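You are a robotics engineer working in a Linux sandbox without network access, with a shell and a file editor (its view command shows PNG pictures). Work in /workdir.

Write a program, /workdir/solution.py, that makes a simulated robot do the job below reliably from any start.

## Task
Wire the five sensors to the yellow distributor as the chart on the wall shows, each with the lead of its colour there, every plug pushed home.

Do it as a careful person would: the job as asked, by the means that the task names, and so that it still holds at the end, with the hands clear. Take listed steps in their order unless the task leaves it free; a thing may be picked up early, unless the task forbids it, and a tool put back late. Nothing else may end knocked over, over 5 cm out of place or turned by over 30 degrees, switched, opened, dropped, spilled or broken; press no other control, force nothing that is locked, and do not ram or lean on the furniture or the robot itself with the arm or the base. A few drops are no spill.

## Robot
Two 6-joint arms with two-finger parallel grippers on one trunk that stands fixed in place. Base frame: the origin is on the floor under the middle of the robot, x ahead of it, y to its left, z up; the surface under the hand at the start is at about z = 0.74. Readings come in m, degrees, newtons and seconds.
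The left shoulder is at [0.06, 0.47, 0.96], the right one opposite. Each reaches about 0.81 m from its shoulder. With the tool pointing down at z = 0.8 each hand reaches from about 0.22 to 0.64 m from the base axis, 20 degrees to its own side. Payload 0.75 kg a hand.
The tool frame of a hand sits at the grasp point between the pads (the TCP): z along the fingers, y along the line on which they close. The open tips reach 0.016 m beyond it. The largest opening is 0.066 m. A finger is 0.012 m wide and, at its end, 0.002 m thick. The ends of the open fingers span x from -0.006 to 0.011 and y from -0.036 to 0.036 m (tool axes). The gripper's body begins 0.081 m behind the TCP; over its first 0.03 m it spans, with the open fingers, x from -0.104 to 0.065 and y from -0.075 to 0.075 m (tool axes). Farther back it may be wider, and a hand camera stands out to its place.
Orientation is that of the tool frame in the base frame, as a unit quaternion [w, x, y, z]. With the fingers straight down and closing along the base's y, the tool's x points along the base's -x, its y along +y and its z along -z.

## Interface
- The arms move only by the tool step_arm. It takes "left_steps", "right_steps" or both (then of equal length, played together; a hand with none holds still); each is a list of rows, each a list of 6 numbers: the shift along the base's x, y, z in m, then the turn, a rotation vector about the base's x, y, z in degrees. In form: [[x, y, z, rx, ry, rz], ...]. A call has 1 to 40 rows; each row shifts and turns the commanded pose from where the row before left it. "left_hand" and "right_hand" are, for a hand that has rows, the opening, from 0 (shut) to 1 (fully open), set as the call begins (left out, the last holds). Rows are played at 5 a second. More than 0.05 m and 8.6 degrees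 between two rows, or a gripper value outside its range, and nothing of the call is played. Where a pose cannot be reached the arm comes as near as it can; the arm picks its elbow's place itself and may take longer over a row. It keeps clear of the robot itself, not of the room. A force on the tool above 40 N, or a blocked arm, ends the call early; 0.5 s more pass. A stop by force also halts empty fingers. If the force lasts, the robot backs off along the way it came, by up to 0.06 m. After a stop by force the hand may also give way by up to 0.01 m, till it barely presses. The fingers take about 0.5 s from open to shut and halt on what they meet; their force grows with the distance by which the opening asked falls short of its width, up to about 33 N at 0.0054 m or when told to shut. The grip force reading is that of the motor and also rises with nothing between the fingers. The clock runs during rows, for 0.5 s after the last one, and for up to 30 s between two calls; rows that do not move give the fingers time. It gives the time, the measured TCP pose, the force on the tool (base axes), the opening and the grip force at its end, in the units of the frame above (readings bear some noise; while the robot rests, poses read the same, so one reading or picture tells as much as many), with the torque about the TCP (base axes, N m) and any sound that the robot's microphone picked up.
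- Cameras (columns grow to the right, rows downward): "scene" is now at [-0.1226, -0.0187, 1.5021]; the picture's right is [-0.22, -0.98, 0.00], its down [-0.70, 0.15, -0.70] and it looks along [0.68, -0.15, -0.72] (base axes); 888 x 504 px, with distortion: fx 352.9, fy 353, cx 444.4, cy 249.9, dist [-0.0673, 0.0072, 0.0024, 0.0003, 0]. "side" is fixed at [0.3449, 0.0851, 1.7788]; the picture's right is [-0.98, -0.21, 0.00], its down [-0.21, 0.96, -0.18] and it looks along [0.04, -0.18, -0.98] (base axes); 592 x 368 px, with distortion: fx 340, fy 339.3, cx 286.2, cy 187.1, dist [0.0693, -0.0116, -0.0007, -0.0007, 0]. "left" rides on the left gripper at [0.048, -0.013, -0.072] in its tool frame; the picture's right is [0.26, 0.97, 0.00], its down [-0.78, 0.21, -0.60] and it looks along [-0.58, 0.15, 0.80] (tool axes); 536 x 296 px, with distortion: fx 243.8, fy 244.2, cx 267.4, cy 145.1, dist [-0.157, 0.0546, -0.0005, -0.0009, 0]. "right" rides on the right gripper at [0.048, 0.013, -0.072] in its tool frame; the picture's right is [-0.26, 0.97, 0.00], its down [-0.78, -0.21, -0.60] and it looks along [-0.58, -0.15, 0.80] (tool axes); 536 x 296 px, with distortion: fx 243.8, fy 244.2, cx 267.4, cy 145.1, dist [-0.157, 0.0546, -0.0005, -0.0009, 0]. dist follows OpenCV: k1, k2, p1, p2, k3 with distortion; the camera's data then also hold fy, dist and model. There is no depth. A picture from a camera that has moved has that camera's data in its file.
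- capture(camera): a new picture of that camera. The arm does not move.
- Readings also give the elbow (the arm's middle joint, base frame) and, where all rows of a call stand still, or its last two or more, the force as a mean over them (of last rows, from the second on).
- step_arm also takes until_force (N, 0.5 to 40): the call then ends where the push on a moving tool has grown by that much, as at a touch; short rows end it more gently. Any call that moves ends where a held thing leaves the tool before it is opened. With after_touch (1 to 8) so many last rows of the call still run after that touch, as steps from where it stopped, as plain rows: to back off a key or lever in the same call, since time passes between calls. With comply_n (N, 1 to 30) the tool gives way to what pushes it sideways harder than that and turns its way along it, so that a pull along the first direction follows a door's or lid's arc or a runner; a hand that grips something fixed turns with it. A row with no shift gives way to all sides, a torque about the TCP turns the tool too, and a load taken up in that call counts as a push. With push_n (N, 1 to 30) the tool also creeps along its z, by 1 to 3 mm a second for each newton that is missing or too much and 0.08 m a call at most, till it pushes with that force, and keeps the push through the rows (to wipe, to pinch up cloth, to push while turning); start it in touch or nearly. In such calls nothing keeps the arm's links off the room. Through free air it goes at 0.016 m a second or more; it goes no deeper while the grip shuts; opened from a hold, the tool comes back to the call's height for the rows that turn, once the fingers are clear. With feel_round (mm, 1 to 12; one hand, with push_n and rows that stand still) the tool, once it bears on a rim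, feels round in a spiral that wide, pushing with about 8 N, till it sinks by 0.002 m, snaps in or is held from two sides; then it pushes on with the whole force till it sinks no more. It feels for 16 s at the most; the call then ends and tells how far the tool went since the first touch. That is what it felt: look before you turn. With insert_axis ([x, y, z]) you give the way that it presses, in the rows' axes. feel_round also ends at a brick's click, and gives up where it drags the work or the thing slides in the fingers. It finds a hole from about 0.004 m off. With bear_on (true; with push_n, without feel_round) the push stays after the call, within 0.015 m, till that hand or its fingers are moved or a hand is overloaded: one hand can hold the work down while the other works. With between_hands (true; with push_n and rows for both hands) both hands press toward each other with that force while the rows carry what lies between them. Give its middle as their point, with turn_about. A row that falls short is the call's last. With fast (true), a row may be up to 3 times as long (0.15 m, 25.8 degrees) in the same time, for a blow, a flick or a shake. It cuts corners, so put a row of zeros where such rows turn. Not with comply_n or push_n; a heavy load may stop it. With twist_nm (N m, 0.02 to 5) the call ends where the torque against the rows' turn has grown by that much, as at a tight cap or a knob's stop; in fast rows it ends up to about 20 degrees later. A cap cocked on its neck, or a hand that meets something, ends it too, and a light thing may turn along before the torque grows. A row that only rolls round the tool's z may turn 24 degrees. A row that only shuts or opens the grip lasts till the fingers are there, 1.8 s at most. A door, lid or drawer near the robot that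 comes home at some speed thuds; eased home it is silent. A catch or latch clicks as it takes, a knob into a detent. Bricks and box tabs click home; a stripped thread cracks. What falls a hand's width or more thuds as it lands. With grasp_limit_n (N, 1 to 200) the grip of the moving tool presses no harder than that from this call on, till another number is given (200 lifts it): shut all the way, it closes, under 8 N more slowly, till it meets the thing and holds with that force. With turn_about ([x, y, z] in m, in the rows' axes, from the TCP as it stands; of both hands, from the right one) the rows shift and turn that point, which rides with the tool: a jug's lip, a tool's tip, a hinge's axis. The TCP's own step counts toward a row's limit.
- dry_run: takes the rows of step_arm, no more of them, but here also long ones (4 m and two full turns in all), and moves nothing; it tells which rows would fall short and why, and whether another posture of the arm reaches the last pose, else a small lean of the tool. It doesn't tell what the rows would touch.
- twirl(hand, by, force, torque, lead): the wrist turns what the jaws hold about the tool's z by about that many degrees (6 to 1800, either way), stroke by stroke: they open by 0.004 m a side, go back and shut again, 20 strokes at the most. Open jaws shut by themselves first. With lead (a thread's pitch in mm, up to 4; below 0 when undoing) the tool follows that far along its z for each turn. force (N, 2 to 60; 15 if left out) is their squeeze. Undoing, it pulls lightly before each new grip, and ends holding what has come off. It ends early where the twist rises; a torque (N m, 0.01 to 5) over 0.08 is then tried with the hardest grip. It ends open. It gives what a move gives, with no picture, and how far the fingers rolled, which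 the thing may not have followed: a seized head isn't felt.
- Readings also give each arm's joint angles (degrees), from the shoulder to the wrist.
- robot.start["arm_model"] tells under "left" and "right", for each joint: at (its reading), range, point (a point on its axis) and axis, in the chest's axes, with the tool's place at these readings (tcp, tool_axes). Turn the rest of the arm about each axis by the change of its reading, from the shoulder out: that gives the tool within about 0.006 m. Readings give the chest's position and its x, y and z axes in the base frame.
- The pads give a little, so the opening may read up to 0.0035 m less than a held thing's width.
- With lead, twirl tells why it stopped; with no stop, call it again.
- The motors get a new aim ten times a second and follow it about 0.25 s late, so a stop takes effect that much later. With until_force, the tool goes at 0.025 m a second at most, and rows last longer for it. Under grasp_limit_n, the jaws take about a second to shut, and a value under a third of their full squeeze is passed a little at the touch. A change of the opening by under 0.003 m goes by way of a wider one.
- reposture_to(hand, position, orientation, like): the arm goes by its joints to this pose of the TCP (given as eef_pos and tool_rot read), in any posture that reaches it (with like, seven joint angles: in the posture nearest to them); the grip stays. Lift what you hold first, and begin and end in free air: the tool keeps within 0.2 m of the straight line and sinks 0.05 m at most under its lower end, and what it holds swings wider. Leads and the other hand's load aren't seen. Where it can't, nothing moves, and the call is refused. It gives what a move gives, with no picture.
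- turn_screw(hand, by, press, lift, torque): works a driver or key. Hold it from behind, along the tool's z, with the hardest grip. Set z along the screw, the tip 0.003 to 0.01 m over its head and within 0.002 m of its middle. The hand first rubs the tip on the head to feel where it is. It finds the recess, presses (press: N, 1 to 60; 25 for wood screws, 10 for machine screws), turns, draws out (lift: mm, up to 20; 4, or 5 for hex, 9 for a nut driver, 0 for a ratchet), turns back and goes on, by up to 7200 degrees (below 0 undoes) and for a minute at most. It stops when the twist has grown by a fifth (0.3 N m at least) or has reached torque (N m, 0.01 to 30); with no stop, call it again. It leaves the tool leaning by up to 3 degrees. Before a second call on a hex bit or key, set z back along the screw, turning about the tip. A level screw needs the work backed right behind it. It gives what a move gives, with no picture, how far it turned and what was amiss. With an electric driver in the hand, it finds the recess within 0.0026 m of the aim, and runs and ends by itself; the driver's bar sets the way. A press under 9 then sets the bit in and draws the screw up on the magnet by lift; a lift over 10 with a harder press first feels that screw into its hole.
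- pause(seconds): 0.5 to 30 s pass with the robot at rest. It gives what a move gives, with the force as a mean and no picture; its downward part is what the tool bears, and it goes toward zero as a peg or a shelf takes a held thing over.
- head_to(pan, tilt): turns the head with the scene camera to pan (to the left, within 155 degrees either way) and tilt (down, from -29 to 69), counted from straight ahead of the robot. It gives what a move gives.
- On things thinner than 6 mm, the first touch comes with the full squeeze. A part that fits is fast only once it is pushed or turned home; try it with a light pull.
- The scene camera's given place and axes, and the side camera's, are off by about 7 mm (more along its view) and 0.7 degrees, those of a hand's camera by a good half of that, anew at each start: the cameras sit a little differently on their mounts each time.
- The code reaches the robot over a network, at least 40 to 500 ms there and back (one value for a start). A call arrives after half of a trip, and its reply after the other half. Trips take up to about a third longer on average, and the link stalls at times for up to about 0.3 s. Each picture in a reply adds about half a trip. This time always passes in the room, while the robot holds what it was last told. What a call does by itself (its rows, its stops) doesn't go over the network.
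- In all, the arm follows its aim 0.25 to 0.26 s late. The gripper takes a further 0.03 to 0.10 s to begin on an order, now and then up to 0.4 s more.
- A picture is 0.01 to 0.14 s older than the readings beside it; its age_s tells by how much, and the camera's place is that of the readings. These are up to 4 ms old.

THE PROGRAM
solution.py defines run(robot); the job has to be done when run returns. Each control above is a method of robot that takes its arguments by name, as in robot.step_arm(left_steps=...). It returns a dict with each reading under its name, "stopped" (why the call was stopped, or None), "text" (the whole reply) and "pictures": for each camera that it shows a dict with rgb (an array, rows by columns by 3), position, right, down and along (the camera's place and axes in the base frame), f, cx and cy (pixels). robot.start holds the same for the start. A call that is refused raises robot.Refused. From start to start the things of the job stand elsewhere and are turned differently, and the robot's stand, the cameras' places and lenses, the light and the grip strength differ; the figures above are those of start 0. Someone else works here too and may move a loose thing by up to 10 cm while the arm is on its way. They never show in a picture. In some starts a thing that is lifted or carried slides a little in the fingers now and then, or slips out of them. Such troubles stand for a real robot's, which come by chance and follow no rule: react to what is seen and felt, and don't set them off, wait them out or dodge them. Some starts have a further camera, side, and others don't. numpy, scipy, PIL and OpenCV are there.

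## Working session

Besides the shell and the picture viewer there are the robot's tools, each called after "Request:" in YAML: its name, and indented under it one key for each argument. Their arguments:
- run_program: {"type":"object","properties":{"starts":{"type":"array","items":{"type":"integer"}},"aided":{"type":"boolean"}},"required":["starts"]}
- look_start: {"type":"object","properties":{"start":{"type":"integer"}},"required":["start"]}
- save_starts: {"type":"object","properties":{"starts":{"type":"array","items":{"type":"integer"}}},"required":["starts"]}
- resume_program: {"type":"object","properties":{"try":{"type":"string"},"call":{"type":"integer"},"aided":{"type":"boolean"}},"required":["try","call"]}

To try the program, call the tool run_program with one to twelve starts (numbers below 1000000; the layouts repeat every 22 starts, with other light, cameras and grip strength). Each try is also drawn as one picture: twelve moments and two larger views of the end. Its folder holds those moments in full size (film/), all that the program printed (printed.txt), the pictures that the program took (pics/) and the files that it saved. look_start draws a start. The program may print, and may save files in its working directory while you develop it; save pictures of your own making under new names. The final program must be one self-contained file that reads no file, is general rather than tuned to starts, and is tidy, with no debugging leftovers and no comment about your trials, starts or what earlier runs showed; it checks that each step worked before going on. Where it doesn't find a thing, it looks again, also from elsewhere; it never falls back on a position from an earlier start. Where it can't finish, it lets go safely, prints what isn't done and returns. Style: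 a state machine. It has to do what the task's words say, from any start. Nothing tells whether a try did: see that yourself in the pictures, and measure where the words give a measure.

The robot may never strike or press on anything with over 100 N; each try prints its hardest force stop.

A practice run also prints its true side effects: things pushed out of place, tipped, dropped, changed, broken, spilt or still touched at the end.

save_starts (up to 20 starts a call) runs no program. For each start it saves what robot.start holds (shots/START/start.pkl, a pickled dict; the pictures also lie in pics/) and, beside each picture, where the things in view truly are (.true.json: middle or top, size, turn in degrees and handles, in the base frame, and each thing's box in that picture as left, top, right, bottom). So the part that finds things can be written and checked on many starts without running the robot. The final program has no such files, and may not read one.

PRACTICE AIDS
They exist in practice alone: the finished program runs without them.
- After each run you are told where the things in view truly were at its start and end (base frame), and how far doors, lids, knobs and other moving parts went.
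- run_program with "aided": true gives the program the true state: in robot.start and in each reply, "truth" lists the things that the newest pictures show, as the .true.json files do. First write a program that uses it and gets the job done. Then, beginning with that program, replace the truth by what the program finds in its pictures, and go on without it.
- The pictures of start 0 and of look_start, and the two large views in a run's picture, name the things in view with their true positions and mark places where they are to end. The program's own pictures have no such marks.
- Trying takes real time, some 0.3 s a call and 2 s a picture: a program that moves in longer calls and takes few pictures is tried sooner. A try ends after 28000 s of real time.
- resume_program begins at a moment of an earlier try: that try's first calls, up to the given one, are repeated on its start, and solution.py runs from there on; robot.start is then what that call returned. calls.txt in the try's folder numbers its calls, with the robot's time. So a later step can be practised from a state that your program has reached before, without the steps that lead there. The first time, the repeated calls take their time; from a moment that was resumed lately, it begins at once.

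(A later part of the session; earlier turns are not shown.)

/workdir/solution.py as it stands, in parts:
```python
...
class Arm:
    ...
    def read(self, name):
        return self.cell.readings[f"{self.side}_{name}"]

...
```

```bash
cd /workdir && cat src/6_job.py; cat dev/rec.py dev/devrun.py dev/lg.sh build.py dev/replay.py
```

```text
# ---------------------------------------------------------------- the job

TETHER = 0.235
SEAT_DEPTH = 0.01
MOST_SETBACKS = 40


class Job:
    """The state machine.  Each state does one step, checks it and gives the next state."""

    def __init__(self, robot):
        self.cell = Cell(robot)
        self.wiring = {}
        self.setbacks = {colour: 0 for colour in LEAD_COLOURS}
        self.colour = self.socket = self.anchor = None
        self.hints, self.plugs, self.clutter = [], [], None
        self.grip = self.plug = self.parking = self.held = self.azimuth = None

    def run(self):
        state = self.survey
        while state:
            try:
                state = state()
            except Setback as setback:
                print(f"Setback: {setback}.")
                state = self.recover(state)

    # Helpers

    @property
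    def room(self):
        return self.cell.room

    def socket_at(self, socket):
        return self.cell.calibration.from_panel(SOCKETS[socket])

    def anchor_top(self):
        return None if self.anchor is None else self.socket_at(self.anchor) + (PLUG_LENGTH - SEAT_DEPTH) * UP

    def table_corners(self):
        panel = self.cell.calibration.values[:2]
        return np.array([0.16, panel[1] + self.room.low[1] - 0.05]), panel + self.room.high + [0, 0.02]

    def use(self, arm):
        """Gets the other arm out of the way."""
        for other in self.cell.arms.values():
            if other is not arm:
                other.rest()

    def inserters(self, socket):
        """The slanted grips of those arms that reach the socket, with the ease of pushing the plug in."""
        grips = [Grip(arm, SLANT) for arm in self.cell.arms.values()]
        eases = [insertion_options(grip.arm, settled_hold(grip.nominal_hold()), socket)[1].max() for grip in grips]
        return [(grip, ease) for grip, ease in zip(grips, eases) if ease > min(0.25, max(eases) - 0.01)]

    def untidiness(self, points):
        """How much of the table round each point other leads cover, from 0 to 1."""
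        view, layers = self.clutter
        other = (1 - layers["table"] - layers[self.colour]).clip(0, 1) * view.visible
        around = points[..., None, :] + 0.0075 * grid(np.arange(-3, 4), np.arange(-3, 4), [0])
        return np.minimum(4 * view.sample(around, cv2.GaussianBlur(other, (0, 0), 1.0)).mean(-1), 1)

    def parking_places(self, socket, anchor):
        """Poses on the table from which an arm can take the plug to the socket: tips, directions and merits."""
        low, high = self.table_corners()
        options = grid(np.arange(0.22, high[0], 0.02), np.arange(low[1], high[1], 0.02), np.radians(np.arange(0, 360, 15)))
        directions = heading(options[:, 2])
        tips = np.c_[options[:, :2], np.full(len(options), LYING_Z)] + GRIP_STATION * directions
        tails = tips - (PLUG_LENGTH + 0.02) * directions
        space = np.min([self.room.table_space(p) for p in (tips, (tips + tails) / 2, tails)], axis=0)
        if anchor is None:
            usable = (space > 0.02) & (np.abs(tips[:, 1] - self.cell.calibration.values[1]) < 0.32)
            strain = np.zeros(len(tips))
        else:
            to_anchor = self.socket_at(anchor) + 0.037 * UP - tails
            usable = (space > 0.012) & (length(to_anchor) < TETHER)
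            strain = 0.6 * (1 + (unit(to_anchor) * directions).sum(-1)) + 8 * np.maximum(length(to_anchor) - 0.2, 0)
        tips, directions, strain, space = tips[usable], directions[usable], strain[usable], space[usable]
        ease = np.max([np.minimum(grip.ease(tips, directions), ease + 0.3) for grip, ease in self.inserters(socket)], 0)
        good = ease > 0.15
        merit = ease[good] + 10 * np.minimum(space[good], 0.04) - strain[good]
        return tips[good], directions[good], merit - 1.5 * self.untidiness(tips[good] - GRIP_STATION * directions[good])

    def any_grips(self):
        return [Grip(arm, lean, flipped, skew) for arm in self.cell.arms.values() for flipped in (False, True)
                for lean in np.radians([42, 25, 5, -20, -38]) for skew in (0.0, -0.35, 0.35)]

    def best_parking(self, grip, plug, places):
        """Merit and pose of the best of the places to which this grip can take the plug."""
        tips, directions, merits = places
        straight = Grip(grip.arm, grip.lean, grip.flipped)
        ease = straight.ease(tips, directions)
        start = inverse(grip.arm.side, *grip.pose(plug.tip, plug.direction))
        turn = np.nan_to_num(np.abs(inverse(grip.arm.side, *straight.pose(tips, directions)) - start).max(-1))
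        merits = np.where(ease > 0.1, merits + 0.5 * ease - 0.15 * turn - length(tips - plug.tip), -np.inf)
        best = merits.argmax() if len(merits) else None
        return (-np.inf, None) if best is None else (merits[best], Plug(tips[best], directions[best]))

    def trail(self, arm, goal, axes, hang, trailing):
        """Carries a loose lead to the goal so that its free end, which hangs there from the TCP, lands on free table."""
        options = grid(np.radians(np.arange(0, 360, 8)), [0.16, 0.19, 0.22])
        directions = heading(options[:, 0])
        spots = goal * [1, 1, 0] + LYING_Z * UP + options[:, 1:] * directions
        starts = inverse(arm.side, spots + 0.02 * UP - hang, axes)
        free = np.minimum(joint_room(starts), self.room.clearance(arm.side, starts, 0.012) - 0.015) > 0
        space = np.minimum(self.room.table_space(spots), self.room.table_space(spots + 0.03 * directions))
        steep = np.max([Grip(each, lean, flipped).ease(spots + 0.03 * directions, directions)
                        for each in self.cell.arms.values() for flipped in (False, True) for lean in (-0.3, 0.1, 0.5)], 0)
        merit = (40 * np.minimum(space, 0.05) + steep.clip(-1, 1) + 0.4 * directions @ trailing + 3 * options[:, 1]
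                 - 1.5 * self.untidiness(spots) - 10 * ~free)
        best = merit.argmax()
        if not free[best]:
            raise Setback("there is no place for the free end")
        arm.travel(starts[best], floor=spots[best, 2] + 0.02 - hang[2], stride=0.025)
        arm.hold(6)
        touched = inverse(arm.side, spots[best] - 0.025 * UP - hang + 0.01 * (goal - spots[best]) * [1, 1, 0], axes)
        way = np.concatenate([sweep(arm.side, arm.joints(), touched), sweep(arm.side, touched, inverse(arm.side, goal, axes))])
        if not np.isfinite(way).all():
            raise Setback("the way down is out of reach")
        arm.follow(way, stride=0.018)
        return spots[best]

    def let_go(self, arm, retreat):
        arm.holding, arm.anchor = False, None
        arm.hold(3, opening=GRIP_OPENING)
        arm.shift(retreat, stride=0.012)

    # States

    def survey(self):
        self.wiring = self.cell.survey()
        return self.calibrate

    def calibrate(self):
        for arm in sorted(self.cell.arms.values(), key=lambda arm: length(SHOULDER[arm.side] - self.socket_at(8))):
            if self.cell.calibration.agreeing(arm.side) < 5:
                self.cell.calibrate(arm)
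        return self.choose

    def choose(self):
        """Takes up the lead that is half done, or else the one that lies most in the way."""
        plugged = self.room.plugged
        waiting = [colour for colour, ends in self.wiring.items() if not all(end in plugged for end in ends)]
        if not waiting:
            return self.finish
        self.use(None)
        view = self.cell.scene(-6, 48)
        self.clutter = view, surface_layers(view)
        if self.clutter[1] is None:
            raise Setback("the table can't be seen")
        seen = {colour: [plug.at(GRIP_STATION) for plug in lying_plugs(view, colour, *self.table_corners())]
                for colour in waiting}

        def urgency(colour):
            gap = min([self.room.table_space(np.array([max(spot[0], 0.3), *spot[1:]])) for spot in seen[colour][:2]], default=0.1)
            return (colour in plugged.values()) - 0.3 * self.setbacks[colour] - gap

        self.colour = max(waiting, key=urgency)
        self.hints = seen[self.colour]
        ends = [end for end in self.wiring[self.colour] if end not in plugged]
        if len(ends) == 2:
            self.anchor = None
            merits = [self.parking_places(second, first)[2].max(initial=-9) for first, second in (ends, ends[::-1])]
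            self.socket = ends[int(merits[1] + 0.4 > merits[0])]
            print("order", self.colour, merits)
        else:
            self.socket, = ends
            self.anchor, = set(self.wiring[self.colour]) - {self.socket}
        return self.find

    def find(self):
        """Looks for the lead's free plugs with a hand's camera: where they are thought to be, then all over the table."""
        low, high = self.table_corners()
        spots = grid(np.linspace(0.26, high[0] - 0.09, 2), np.linspace(low[1] + 0.14, high[1] - 0.11, 6), [LYING_Z])
        if self.anchor is not None:
            spots = spots[length(spots - self.socket_at(self.anchor)) < 0.4]
        centre = self.hints[0] if self.hints else self.socket_at(self.socket)
        for spot in self.hints[:3] + sorted(spots, key=lambda spot: length(spot - centre)):
            self.plugs = self.look_for_plugs(spot)
            if self.plugs:
                return self.plan
        if self.anchor is not None:
            return self.unplug
        raise Setback(f"the {self.colour} lead can't be found")

    def look_for_plugs(self, spot):
        best = None
        for arm in self.cell.arms.values():
            joints, tilts, distances = arm.viewpoints(spot, [0.22, 0.27], [-40, -25, -10, 10, 30], (-0.44, -0.13, 0.89))
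            costs = 2 * np.abs(tilts + 0.4) + 0.4 * length(joints - arm.joints()) - 2 * distances
            if len(costs) and (best is None or costs.min() < best[0]):
                best = costs.min(), arm, joints[costs.argmin()]
        if best is None:
            return []
        _, arm, joints = best
        self.use(arm)
        arm.travel(joints, opening=FULL_OPENING)
        view = arm.look()
        for socket in self.room.plugged:
            hide_column(view, self.socket_at(socket))
        low, high = self.table_corners()
        plugs = lying_plugs(view, self.colour, np.maximum(low, spot[:2] - 0.16), np.minimum(high, spot[:2] + 0.16))
        print("seen", spot, [(plug.tip, round(float(plug.score), 2)) for plug in plugs])
        plugs = [plug for plug in plugs if plug.score > max(0.25, 0.5 * plugs[0].score)][:2 if self.anchor is None else 1]
        layers = surface_layers(view)
        plugs = [fit_lying(view, plug) for plug in plugs]
        for plug in plugs:
            plug.score = finger_room(view, layers, plug)
        return plugs

    def plan(self):
        """Chooses a plug and a grip: a slanted one if it will do, else one that takes the plug to a better place."""
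        direct = [(min(grip.ease(plug.tip, plug.direction), ease + 0.3), plug, grip)
                  for plug in self.plugs for grip, ease in self.inserters(self.socket)]
        direct = [(ease + 2 * plug.score, plug, grip) for ease, plug, grip in direct if ease > 0.05]
        if direct:
            _, self.plug, self.grip = max(direct, key=lambda option: option[0])
            self.parking = None
            return self.take
        tips, directions, merits = self.parking_places(self.socket, self.anchor)
        order = np.argsort(-merits)[:600]
        places = tips[order], directions[order], merits[order]
        options = []
        for plug in self.plugs:
            for grip in self.any_grips():
                ease = grip.ease(plug.tip, plug.direction)
                if ease > 0.05:
                    merit, parking = self.best_parking(grip, plug, places)
                    cost = 2 * abs(grip.skew) + 0.5 * abs(grip.lean - 0.4)
                    options.append((merit + ease + 2 * plug.score - cost, plug, grip, parking))
        merit, self.plug, self.grip, self.parking = max(options, key=lambda option: option[0], default=(-np.inf,) * 4)
        if np.isfinite(merit):
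            return self.take
        if self.anchor is not None:
            return self.unplug
        raise Setback(f"the {self.colour} plug can't be gripped where it lies")

    def take(self):
        arm = self.grip.arm
        print("take", self.colour, self.socket, arm.side, np.degrees([self.grip.lean, self.grip.skew]), self.grip.flipped, self.plug, self.parking)
        self.use(arm)
        self.hints = [self.plug.at(GRIP_STATION)]
        self.held = settled_hold(grip_plug(self.grip, self.colour, self.plug))
        arm.anchor = self.anchor_top()
        return self.carry if self.parking is None else self.park

    def park(self):
        """Lays the held plug down at its parking place."""
        arm, parking = self.grip.arm, self.parking
        tcp, axes = Grip(arm, self.grip.lean, self.grip.flipped).pose(parking.tip, parking.direction)
        self.hints = [parking.at(GRIP_STATION)]
        if self.anchor is None and length(tcp - arm.pose()[0]) > 0.16:
            self.trail(arm, tcp + 0.04 * UP, axes, -0.055 * parking.direction - 0.325 * UP, -parking.direction)
        else:
            arm.travel(inverse(arm.side, tcp + 0.04 * UP, axes), floor=0.87 if self.anchor else 0.81, stride=0.025)
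        arm.settle(tcp + 0.01 * UP, axes, 0.006)
        arm.shift(-0.028 * UP, stride=0.004, until_force=5)
        self.let_go(arm, 0.035 * UP)
        arm.hold(2, opening=0.05)
        plug = near_plug(arm.look(), self.colour, parking, 0.04)
        if plug is None:
            return self.find
        self.plugs = [plug]
        return self.plan

    def carry(self):
        """Takes the held plug, turned upright, over its socket."""
        arm = self.grip.arm
        azimuths, ease = insertion_options(arm, self.held, self.socket)
        axes = upright_axes(self.held, azimuths)
        hover = self.socket_at(self.socket) + 0.03 * UP - axes @ self.held.tip
        goals = inverse(arm.side, hover, axes)
        turn = np.nan_to_num(np.abs(goals - arm.joints()).max(-1))
        best = (ease - 0.12 * turn - 0.25 * np.abs(azimuths)).argmax()
        self.azimuth = azimuths[best]
        print("carry", np.degrees(self.azimuth), ease[best], np.degrees(goals[best] - arm.joints()))
        if self.anchor is None:
            ahead = heading(self.azimuth)
            self.hints = [self.trail(arm, hover[best], axes[best], 0.045 * ahead - 0.28 * UP, ahead)]
        else:
            arm.travel(goals[best], floor=0.88, stride=0.025)
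        return self.insert

    def insert(self):
        """Sets the pin over the hole by sight, feels for it if need be, and pushes till the plug snaps in."""
        arm = self.grip.arm
        sockets = self.socket_at(np.arange(len(SOCKETS)))
        for attempt in range(4):
            view = arm.look()
            self.held = held_plug(arm, view, held_plug(arm, view, self.held, 0.004), 0.002)
            shift, shown = panel_shift(view, sockets)
            print("hover", self.held.tip * 1e3, self.held.direction, self.held.score, shift * 1e3, np.flatnonzero(shown))
            azimuths, ease = insertion_options(arm, self.held, self.socket)
            best = (np.minimum(ease, 0.3) - 0.8 * np.abs(azimuths - self.azimuth)).argmax()
            if ease[best] < -0.2:
                break
            self.azimuth = azimuths[best]
            axes = upright_axes(self.held, self.azimuth)
            mouth = sockets[self.socket] + shift - axes @ self.held.tip
            arm.settle(mouth + 0.004 * UP, axes, 0.0007)
            if self.push_home(arm, mouth):
                return self.release
            arm.shift(mouth + 0.03 * UP - arm.pose()[0], stride=0.008)
        raise Setback(f"the {self.colour} plug doesn't go in")

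    def push_home(self, arm, mouth):
        def depth():
            print("  depth", (arm.pose()[0] - mouth) * 1e3, arm.read("contact_force"))
            return (mouth - arm.pose()[0])[2]

        self.cell.sounds = ""
        depth()
        arm.shift(-0.016 * UP, stride=0.003, until_force=5)
        if depth() < 0.0025:
            arm.hold(3, push_n=8, feel_round=4, insert_axis=[0, 0, -1])
            if depth() < 0.002:
                return False
        if "snap" not in self.cell.sounds or depth() < SEAT_DEPTH - 0.001:
            arm.hold(3, push_n=18, feel_round=2, insert_axis=[0, 0, -1])
        return "snap" in self.cell.sounds and abs(depth() - SEAT_DEPTH) < 0.003

    def release(self):
        arm = self.grip.arm
        self.room.plugged[self.socket] = self.colour
        self.let_go(arm, -0.03 * arm.pose()[1][:, 2])
        arm.shift(0.06 * UP)
        print(f"The {self.colour} lead is in socket {self.socket}.")
        if self.anchor is not None:
            return self.choose
        self.anchor, self.socket = self.socket, sum(self.wiring[self.colour]) - self.socket
        return self.find

    def unplug(self):
        """Pulls the plugged end out again, so that the lead can be lifted and its free end laid anew."""
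        raise Setback("unplug")

    def recover(self, state):
        """Frees the hands and starts again from a fresh look, or gives up."""
        if self.colour:
            self.setbacks[self.colour] += 1
        if self.colour is None or sum(self.setbacks.values()) > MOST_SETBACKS:
            return None
        for arm in self.cell.arms.values():
            if arm.pose()[0][2] < 0.86:
                self.let_go(arm, 0.06 * UP)
        return self.choose

    def finish(self):
        self.use(None)
        print("All leads are plugged in.")


def run(robot):
    Job(robot).run()
import pickle as _pk, time as _tm, traceback as _tb, builtins as _bi
np.set_printoptions(precision=4,suppress=True,linewidth=200)
_log=None; _rec=None
def print(*a):
    _bi.print('[%d %.0f]'%(len(_rec.log),_rec.clock),*a,file=_log,flush=True)
class Rec:
    def __init__(s,r): s.r=r; s.start=r.start; s.Refused=r.Refused; s.log=[]; s.clock=0; s.truth=r.start.get('truth'); s.extra={}
    def __getattr__(s,n):
        def f(**k):
            r=getattr(s.r,n)(**k); s.clock=r.get('clock',s.clock); s.truth=r.get('truth',s.truth)
            s.log.append((n,k,{a:b for a,b in r.items() if a!='pictures'}))
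            x=' | '.join(l for l in r['text'].split('\n') if not l.startswith(('clock','left_','right_','chest','head pan','left joints','right joints')))
            if n=='step_arm' and x: print('     >',x[:420])
            return r
        return f
def recorded(fn):
    def run(robot):
        global _log,_rec
        _log=open('log.txt','w'); _rec=Rec(robot)
        try: fn(_rec)
        except Exception: _tb.print_exc(file=_log); _bi.print('CRASH')
        finally: _log.flush(); _pk.dump((_rec.log,_rec.extra),open('log.pkl','wb'))
    return run
MOST_SETBACKS=5
def _wrap(name):
    f=getattr(Job,name)
    def g(self,*a):
        t=_tm.process_time(); print('==',name,self.colour,self.socket)
        _rec.extra.setdefault('states',[]).append((len(_rec.log),name,self.colour,self.socket,self.anchor,dict(self.room.plugged) if self.room else {},self.cell.calibration.values.copy(),self.held))
        if self.room: _rec.extra['room']=(self.room.low,self.room.high)
        r=f(self,*a)
        if name in('carry','release','park','finish','recover') and 'side' in _rec.start['pictures']:
            _rec.capture(camera='side')
            if _rec.truth and self.colour: print('   truth',[(t['centre'],t.get('yaw'),t.get('tilt')) for t in _rec.truth if t['name']==self.colour+' plug'])
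        if name=='calibrate': print(self.cell.calibration.values[:4],[self.cell.calibration.agreeing(s) for s in SIDES],len(self.cell.calibration.sightings))
        return r
    setattr(Job,name,g)
for _n in ('survey calibrate choose find plan take park carry insert release unplug recover finish'.split()): _wrap(_n)
run=recorded(run)
#!/bin/bash
sed -E "s/'size': \[0.012, 0.012, 0.048\], //; s/'name': //; s/'foot_top_z'.*\]\}//; s/([0-9]\.[0-9]{2})[0-9]{2,}([ \]]|$)/\1\2/g; s/ +/ /g; s/stopped in row ([0-9]+) \([a-z]+ hand\): the force on the tool changed by as much.*/touch row \1/" runs/$1/log.txt | cut -c1-${2:-260}
import glob,sys
src=''.join(open(f).read() for f in sorted(glob.glob('/workdir/src/[0-9]*.py')))
open('/workdir/dev/main.py','w').write(src)
if len(sys.argv)>1:
    extra='' if sys.argv[1]=='final' else ''.join('\n\n'+open(f'/workdir/dev/{a}.py').read() for a in sys.argv[1:])
    open('/workdir/solution.py','w').write(src+extra)
"offline access to a recorded run"
import sys,pickle,json,glob,os; sys.path.insert(0,'/workdir/dev'); sys.path.insert(0,'/workdir')
import cv2,numpy as np
from montage import montage
np.set_printoptions(precision=2,suppress=True,linewidth=190)
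def load(run):
    "yields (index, camera, picture dict, readings, truth)"
    log,extra=pickle.load(open(f'/workdir/runs/{run}/log.pkl','rb'))
    files=sorted(f for f in glob.glob(f'/workdir/runs/{run}/pics/*.png') if not os.path.basename(f).startswith('000')); out=[]; s=None
    files.sort(key=lambda f:int(os.path.basename(f).split('_')[0]))
    for i,(n,k,r) in enumerate(log):
        if 'left_eef_pos' in r: s=r
        if n=='capture':
            f=files[len(out)]; assert k['camera'] in f,(f,k)
            out.append(dict(i=i+1,cam=k['camera'],file=f,readings=s,truth=r.get('truth')))
    return out,log,extra
def pic(f):
    d=json.load(open(f[:-4]+'.json')); d['rgb']=cv2.imread(f)[...,::-1].copy(); return d
class Fake:
    Refused=Exception
    def __init__(s,shot): s.shot=shot; s.start=shot['readings']
    def capture(s,camera): return {'pictures':{camera:pic(s.shot['file'])}}
def goto(cell,shot): cell.robot=Fake(shot); cell.readings=shot['readings']
def bgr(a): return np.clip(a,0,255).astype(np.uint8)[...,::-1].copy()
def draw(v,plug,size=70,scale=3,text=''):
    import main
    w,P,N=main.plug_outline(); F=main.plug_frame(v,plug.tip[None],plug.direction[None])[0]; px=v.pixels(plug.tip+P.reshape(-1,3)@F)
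    c=v.pixels(plug.at(0.024)); half=max(size*0.25,0.034*v.focal[0]/np.linalg.norm(plug.at(0.024)-v.position)); k=size*scale/2/half
    A=np.array([[k,0,size*scale/2-k*c[0]],[0,k,size*scale/2-k*c[1]]]); im=cv2.warpAffine(bgr(255*(v.image/255)**0.8),A,(size*scale,)*2,flags=cv2.INTER_CUBIC)
    for p in px@A[:,:2].T+A[:,2]: cv2.circle(im,(int(p[0]*16),int(p[1]*16)),10,(255,0,255),-1,cv2.LINE_AA,4)
    cv2.putText(im,text,(2,11),0,.38,(0,0,255)); return im
```

```bash
cd /workdir && sed -i 's/floor=0.87 if self.anchor else 0.81/floor=0.81 if self.anchor is None else 0.87/' src/6_job.py && python build.py rec devrun && python -c "import ast;ast.parse(open('solution.py').read())"
```

```text
(no output)
```

Request:
run_program:
  starts: [0,1]
  aided: true

```text
start 0: the program did not end by itself; ended at 18703 s after 13136 calls; force stops 0; side effects: none; picture: runs/009_start0/film.png
truly, at the start (base frame, m): yellow lead middle [0.46, -0.347, 0.743]; yellow plug middle [0.387, -0.281, 0.746], turned -119.0 degrees; yellow plug middle [0.364, -0.321, 0.746], turned -119.0 degrees; blue lead middle [0.468, 0.192, 0.744]; blue plug middle [0.389, 0.253, 0.746], turned -115.0 degrees; blue plug middle [0.37, 0.211, 0.746], turned -114.0 degrees; orange lead middle [0.361, 0.098, 0.744]; orange plug middle [0.272, 0.056, 0.746], turned -55.0 degrees; orange plug middle [0.299, 0.018, 0.746], turned -54.0 degrees; grey lead middle [0.321, -0.325, 0.743]; grey plug middle [0.229, -0.279, 0.746], turned -79.0 degrees; grey plug middle [0.239, -0.324, 0.746], turned -79.0 degrees; black lead middle [0.368, 0.203, 0.743]; black plug middle [0.27, 0.22, 0.746], turned -86.0 degrees; black plug middle [0.273, 0.174, 0.746], turned -86.0 degrees
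truly, at the end (base frame, m): yellow lead middle [0.369, -0.056, 0.793]; yellow plug middle [0.369, 0.038, 0.796], turned -99.0 degrees; yellow plug middle [0.274, -0.163, 0.75], turned -30.0 degrees; blue lead middle [0.468, 0.192, 0.744]; blue plug middle [0.389, 0.253, 0.746], turned -115.0 degrees; blue plug middle [0.37, 0.211, 0.746], turned -114.0 degrees; orange lead middle [0.361, 0.098, 0.744]; orange plug middle [0.272, 0.056, 0.746], turned -55.0 degrees; orange plug middle [0.299, 0.018, 0.746], turned -54.0 degrees; grey lead middle [0.321, -0.325, 0.743]; grey plug middle [0.229, -0.279, 0.746], turned -79.0 degrees; grey plug middle [0.239, -0.324, 0.746], turned -79.0 degrees; black lead middle [0.368, 0.203, 0.743]; black plug middle [0.27, 0.22, 0.746], turned -86.0 degrees; black plug middle [0.273, 0.174, 0.746], turned -86.0 degrees

start 1: the program crashed; ended at 1064 s after 512 calls; force stops 0; side effects: none; picture: runs/009_start1/film.png
truly, at the start (base frame, m): yellow lead middle [0.47, -0.303, 0.743]; yellow plug middle [0.374, -0.274, 0.746], turned -93.0 degrees; yellow plug middle [0.372, -0.32, 0.746], turned -93.0 degrees; blue lead middle [0.396, 0.219, 0.743]; blue plug middle [0.3, 0.247, 0.746], turned -93.0 degrees; blue plug middle [0.297, 0.201, 0.746], turned -93.0 degrees; orange lead middle [0.27, 0.082, 0.744]; orange plug middle [0.219, 0.063, 0.746], turned -106.0 degrees; orange plug middle [0.206, 0.019, 0.746], turned -106.0 degrees; grey lead middle [0.3, -0.393, 0.743]; grey plug middle [0.238, -0.314, 0.746], turned -129.0 degrees; grey plug middle [0.209, -0.35, 0.746], turned -129.0 degrees; black lead middle [0.394, 0.356, 0.743]; black plug middle [0.294, 0.363, 0.746], turned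 -81.0 degrees; black plug middle [0.302, 0.318, 0.746], turned -81.0 degrees
truly, at the end (base frame, m): yellow lead middle [0.43, -0.541, 0.743]; yellow plug middle [0.454, -0.418, 0.747], turned -179.0 degrees; yellow plug middle [0.304, -0.533, 0.746], turned -106.0 degrees; blue lead middle [0.395, 0.003, 0.793]; blue plug middle [0.435, -0.01, 0.786], turned -106.0 degrees; blue plug middle [0.319, -0.026, 0.789], turned 33.0 degrees; orange lead middle [0.399, -0.355, 0.743]; orange plug middle [0.385, -0.452, 0.746], turned -153.0 degrees; orange plug middle [0.31, -0.327, 0.746], turned 148.0 degrees; grey lead middle [0.3, -0.393, 0.743]; grey plug middle [0.238, -0.314, 0.746], turned -129.0 degrees; grey plug middle [0.209, -0.35, 0.746], turned -129.0 degrees; black lead middle [0.43, -0.178, 0.759]; black plug middle [0.394, -0.273, 0.746], turned 145.0 degrees; black plug middle [0.395, -0.22, 0.751], turned -133.0 degrees
Traceback (most recent call last):
  File "solution.py", line 1416, in run
    finally: _log.flush(); _pk.dump((_rec.log,_rec.extra),open('log.pkl','wb'))
                           ~~~~~~~~^^^^^^^^^^^^^^^^^^^^^^^^^^^^^^^^^^^^^^^^^^^^
_pickle.PicklingError: Can't pickle <class '<run_path>.Plug'>: import of module '<run_path>' failed
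```

```bash
cd /workdir && du -sh runs/009* && df -h . | tail -1 && wc -l runs/009*/log.txt && bash dev/lg.sh 009_start0 200 | head -90
```

```text
753M	runs/009_start0
39M	runs/009_start1
/dev/vda        252G  2.5G   79G   4% /
  7244 runs/009_start0/log.txt
   304 runs/009_start1/log.txt
  7548 total
[0 0] == survey None None
[4 7] == calibrate None None
[57 108] [ 0.3773 -0.0975 -0.0002 -0.0171] [np.int64(7), np.int64(7)] 17
[57 108] == choose None None
[59 109] order grey [np.float64(1.0929620761165157), np.float64(0.4321286978971537)]
[59 109] == find grey 9
[61 115] seen [0.3585 0.0342 0.746 ] [(array([0.4085, 0.0442, 0.746 ]), 0.57), (array([ 0.3405, -0.0798, 0.746 ]), 0.53), (array([0.3451, 0.0516, 0.746 ]), 0.33), (array([ 0.3388, -0.0304, 0.746 ]), 0
[61 115] == plan grey 9
[61 115] Setback: the grey plug can't be gripped where it lies.
[61 115] == recover grey 9
[62 115] truth [([0.229, -0.279, 0.746], -79.0, 90), ([0.239, -0.324, 0.746], -79.0, 90)]
[62 115] == choose grey 9
[65 121] order yellow [np.float64(0.6928055565121061), np.float64(0.2515582394780016)]
[65 121] == find yellow 6
[67 124] seen [ 0.3646 -0.3069 0.746 ] [(array([ 0.3449, -0.3183, 0.746 ]), 0.74), (array([ 0.3689, -0.2783, 0.746 ]), 0.71), (array([ 0.506 , -0.2262, 0.746 ]), 0.3), (array([ 0.5119, -0.2128, 0.746 
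[67 124] == plan yellow 6
[67 124] == take yellow 6
[67 124] take yellow 6 right [42. 0.] False Plug(tip=array([ 0.3716, -0.2765, 0.7459]), direction=array([-0.8688, 0.4951, -0.0076]), score=0.9114281535148621) None
[72 133] > touch row 5
[73 133] grip error [ 1.1471 0.6833 -3.2358] -1.3127038100531956 down [-1.178 -0.3956 -2.1068] 1.33
[74 135] == carry yellow 6
[74 135] carry 20.0 1.0 [ 56.0268 -7.8562 -3.4011 -94.5138 -39.5362 67.0598]
[78 149] truth [([0.362, 0.034, 0.83], -68.0, 1), ([0.311, -0.132, 0.751], -21.0, 67)]
[78 149] == insert yellow 6
[79 149] hover [22.643 1.4329 24.2665] [0.7749 0.0183 0.6319] 1.5568912386894227 [0. 0. 0.] []
[82 154] depth [0.2852 0.5958 3.9891] [-3.1, -8.1, 3.8]
[83 156] > touch row 6
[83 156] depth [ 1.8221 3.3527 -0.0358] [-0.5, 2.1, -0.1]
[84 168] > the right tool went since the first touch: [-0.0014, -0.0047, -0.0062] | stopped in row 3 (right hand): it sank and bears again, or is held from two sides; the commanded pose is now the mea
[84 168] depth [ 0.4881 -0.1589 -6.024 ] [-0.6, -1.3, 1.3]
[85 180] > the right tool went since the first touch: [-0.0002, 0.0001, -0.0042] | heard: snap | stopped in row 3 (right hand): it sank and bears again, or is held from two sides; the commanded pose i
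[85 180] depth [ 0.9252 -0.0147 -10.555 ] [-1.8, -1.0, 1.5]
[85 180] == release yellow 6
[88 184] The yellow lead is in socket 6.
[89 184] truth [([0.37, 0.038, 0.796], -70.0, 4), ([0.311, -0.127, 0.752], -26.0, 65)]
[89 184] == find yellow 2
[91 189] seen [ 0.264 -0.1621 0.746 ] [(array([ 0.3026, -0.1514, 0.746 ]), 0.78), (array([ 0.3538, -0.1135, 0.746 ]), 0.44), (array([ 0.3618, -0.1055, 0.746 ]), 0.2), (array([ 0.346 , -0.1248, 0.746 ]
[91 189] == plan yellow 2
[91 189] == take yellow 2
[91 189] take yellow 2 right [ 5. -20.0535] False Plug(tip=array([ 0.3014, -0.1482, 0.7459]), direction=array([-0.7324, -0.6809, -0.0064]), score=0.843197762966156) Plug(tip=array([ 0.28 , -0.196, 0.7
[97 201] > touch row 4
[98 201] grip error [ 0.9135 -0.8459 2.347 ] 1.1146113224280203 down [0.5224 0.3737 3.796 ] 1.35
[99 203] == park yellow 2
[102 211] > touch row 5
[107 216] truth [([0.37, 0.038, 0.796], -70.0, 3), ([0.283, -0.134, 0.747], -40.0, 87)]
[107 216] == plan yellow 2
[107 216] == take yellow 2
[107 216] take yellow 2 right [25. 0.] False Plug(tip=array([ 0.2761, -0.1548, 0.7465]), direction=array([-0.6885, -0.7241, -0.0399]), score=np.float64(1.5139018338460188)) Plug(tip=array([ 0.28 , -0.
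[112 225] > touch row 5
[113 225] grip error [ 2.2639 -0.0437 -2.8784] 0.8352898781494188 down [ 0.624 0.768 -2.3655] 1.39
[114 227] == park yellow 2
[118 236] > touch row 6
[123 240] truth [([0.37, 0.038, 0.796], -70.0, 3), ([0.282, -0.139, 0.747], -36.0, 86)]
[123 240] == plan yellow 2
[123 240] == take yellow 2
[123 240] take yellow 2 right [25. 0.] False Plug(tip=array([ 0.2751, -0.1608, 0.7479]), direction=array([-0.656 , -0.7539, -0.0369]), score=np.float64(1.705696194905501)) Plug(tip=array([ 0.28 , -0.1
[127 247] > touch row 6
[128 247] grip error [ 1.3767 1.0453 -1.9208] 0.4359399489662456 down [ 1.2049 -0.5394 -1.7079] 1.37
[129 248] == park yellow 2
[132 256] > touch row 6
[137 260] truth [([0.37, 0.038, 0.796], -70.0, 3), ([0.281, -0.139, 0.747], -35.0, 84)]
[137 260] == plan yellow 2
[137 260] == take yellow 2
[137 260] take yellow 2 right [25. 0.] False Plug(tip=array([ 0.2734, -0.1605, 0.7475]), direction=array([-0.6669, -0.7438, -0.0454]), score=np.float64(1.659295307672941)) Plug(tip=array([ 0.28 , -0.1
[141 267] > touch row 5
[142 267] grip error [ 0.9831 0.0448 -2.8392] -0.3089237915548256 down [-0.3855 0.5185 -2.1157] 1.40
[143 268] == park yellow 2
[146 276] > touch row 5
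[151 280] truth [([0.37, 0.038, 0.796], -70.0, 2), ([0.281, -0.138, 0.747], -36.0, 84)]
[151 280] == plan yellow 2
[151 280] == take yellow 2
[151 280] take yellow 2 right [25. 0.] False Plug(tip=array([ 0.2734, -0.1599, 0.7476]), direction=array([-0.6721, -0.7399, -0.0306]), score=np.float64(1.6826650564487162)) Plug(tip=array([ 0.28 , -0.
[155 287] > touch row 5
[156 287] grip error [ 1.204 0.9694 -2.7108] -0.05446520815974029 down [ 0.3928 -0.4828 -2.2826] 1.39
[157 288] == park yellow 2
[161 298] > touch row 6
[166 302] truth [([0.37, 0.038, 0.796], -70.0, 2), ([0.281, -0.144, 0.747], -32.0, 84)]
[166 302] == plan yellow 2
[166 302] == take yellow 2
[166 302] take yellow 2 right [25. 0.] False Plug(tip=array([ 0.2751, -0.1661, 0.7475]), direction=array([-0.6188, -0.7852, -0.0222]), score=np.float64(1.6685934983766997)) Plug(tip=array([ 0.28 , -0.
[170 308] > touch row 5
[171 308] grip error [-0.2977 0.416 -3.6446] -1.8101219026461588 down [-0.8281 -1.03 -2.0192] 1.38
[172 310] == park yellow 2
[175 318] > touch row 5
[180 322] truth [([0.37, 0.038, 0.796], -70.0, 2), ([0.28, -0.142, 0.747], -33.0, 84)]
[180 322] == plan yellow 2
[180 322] == take yellow 2
[180 322] take yellow 2 right [25. 0.] False Plug(tip=array([ 0.2731, -0.1639, 0.747 ]), direction=array([-0.6349, -0.772 , -0.032 ]), score=np.float64(1.6134289301358737)) Plug(tip=array([ 0.28 , -0.
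[184 328] > touch row 5
[185 328] grip error [ 0.688 0.4989 -2.86 ] -0.5851713493534236 down [-0.1906 -0.7376 -2.1611] 1.33
```

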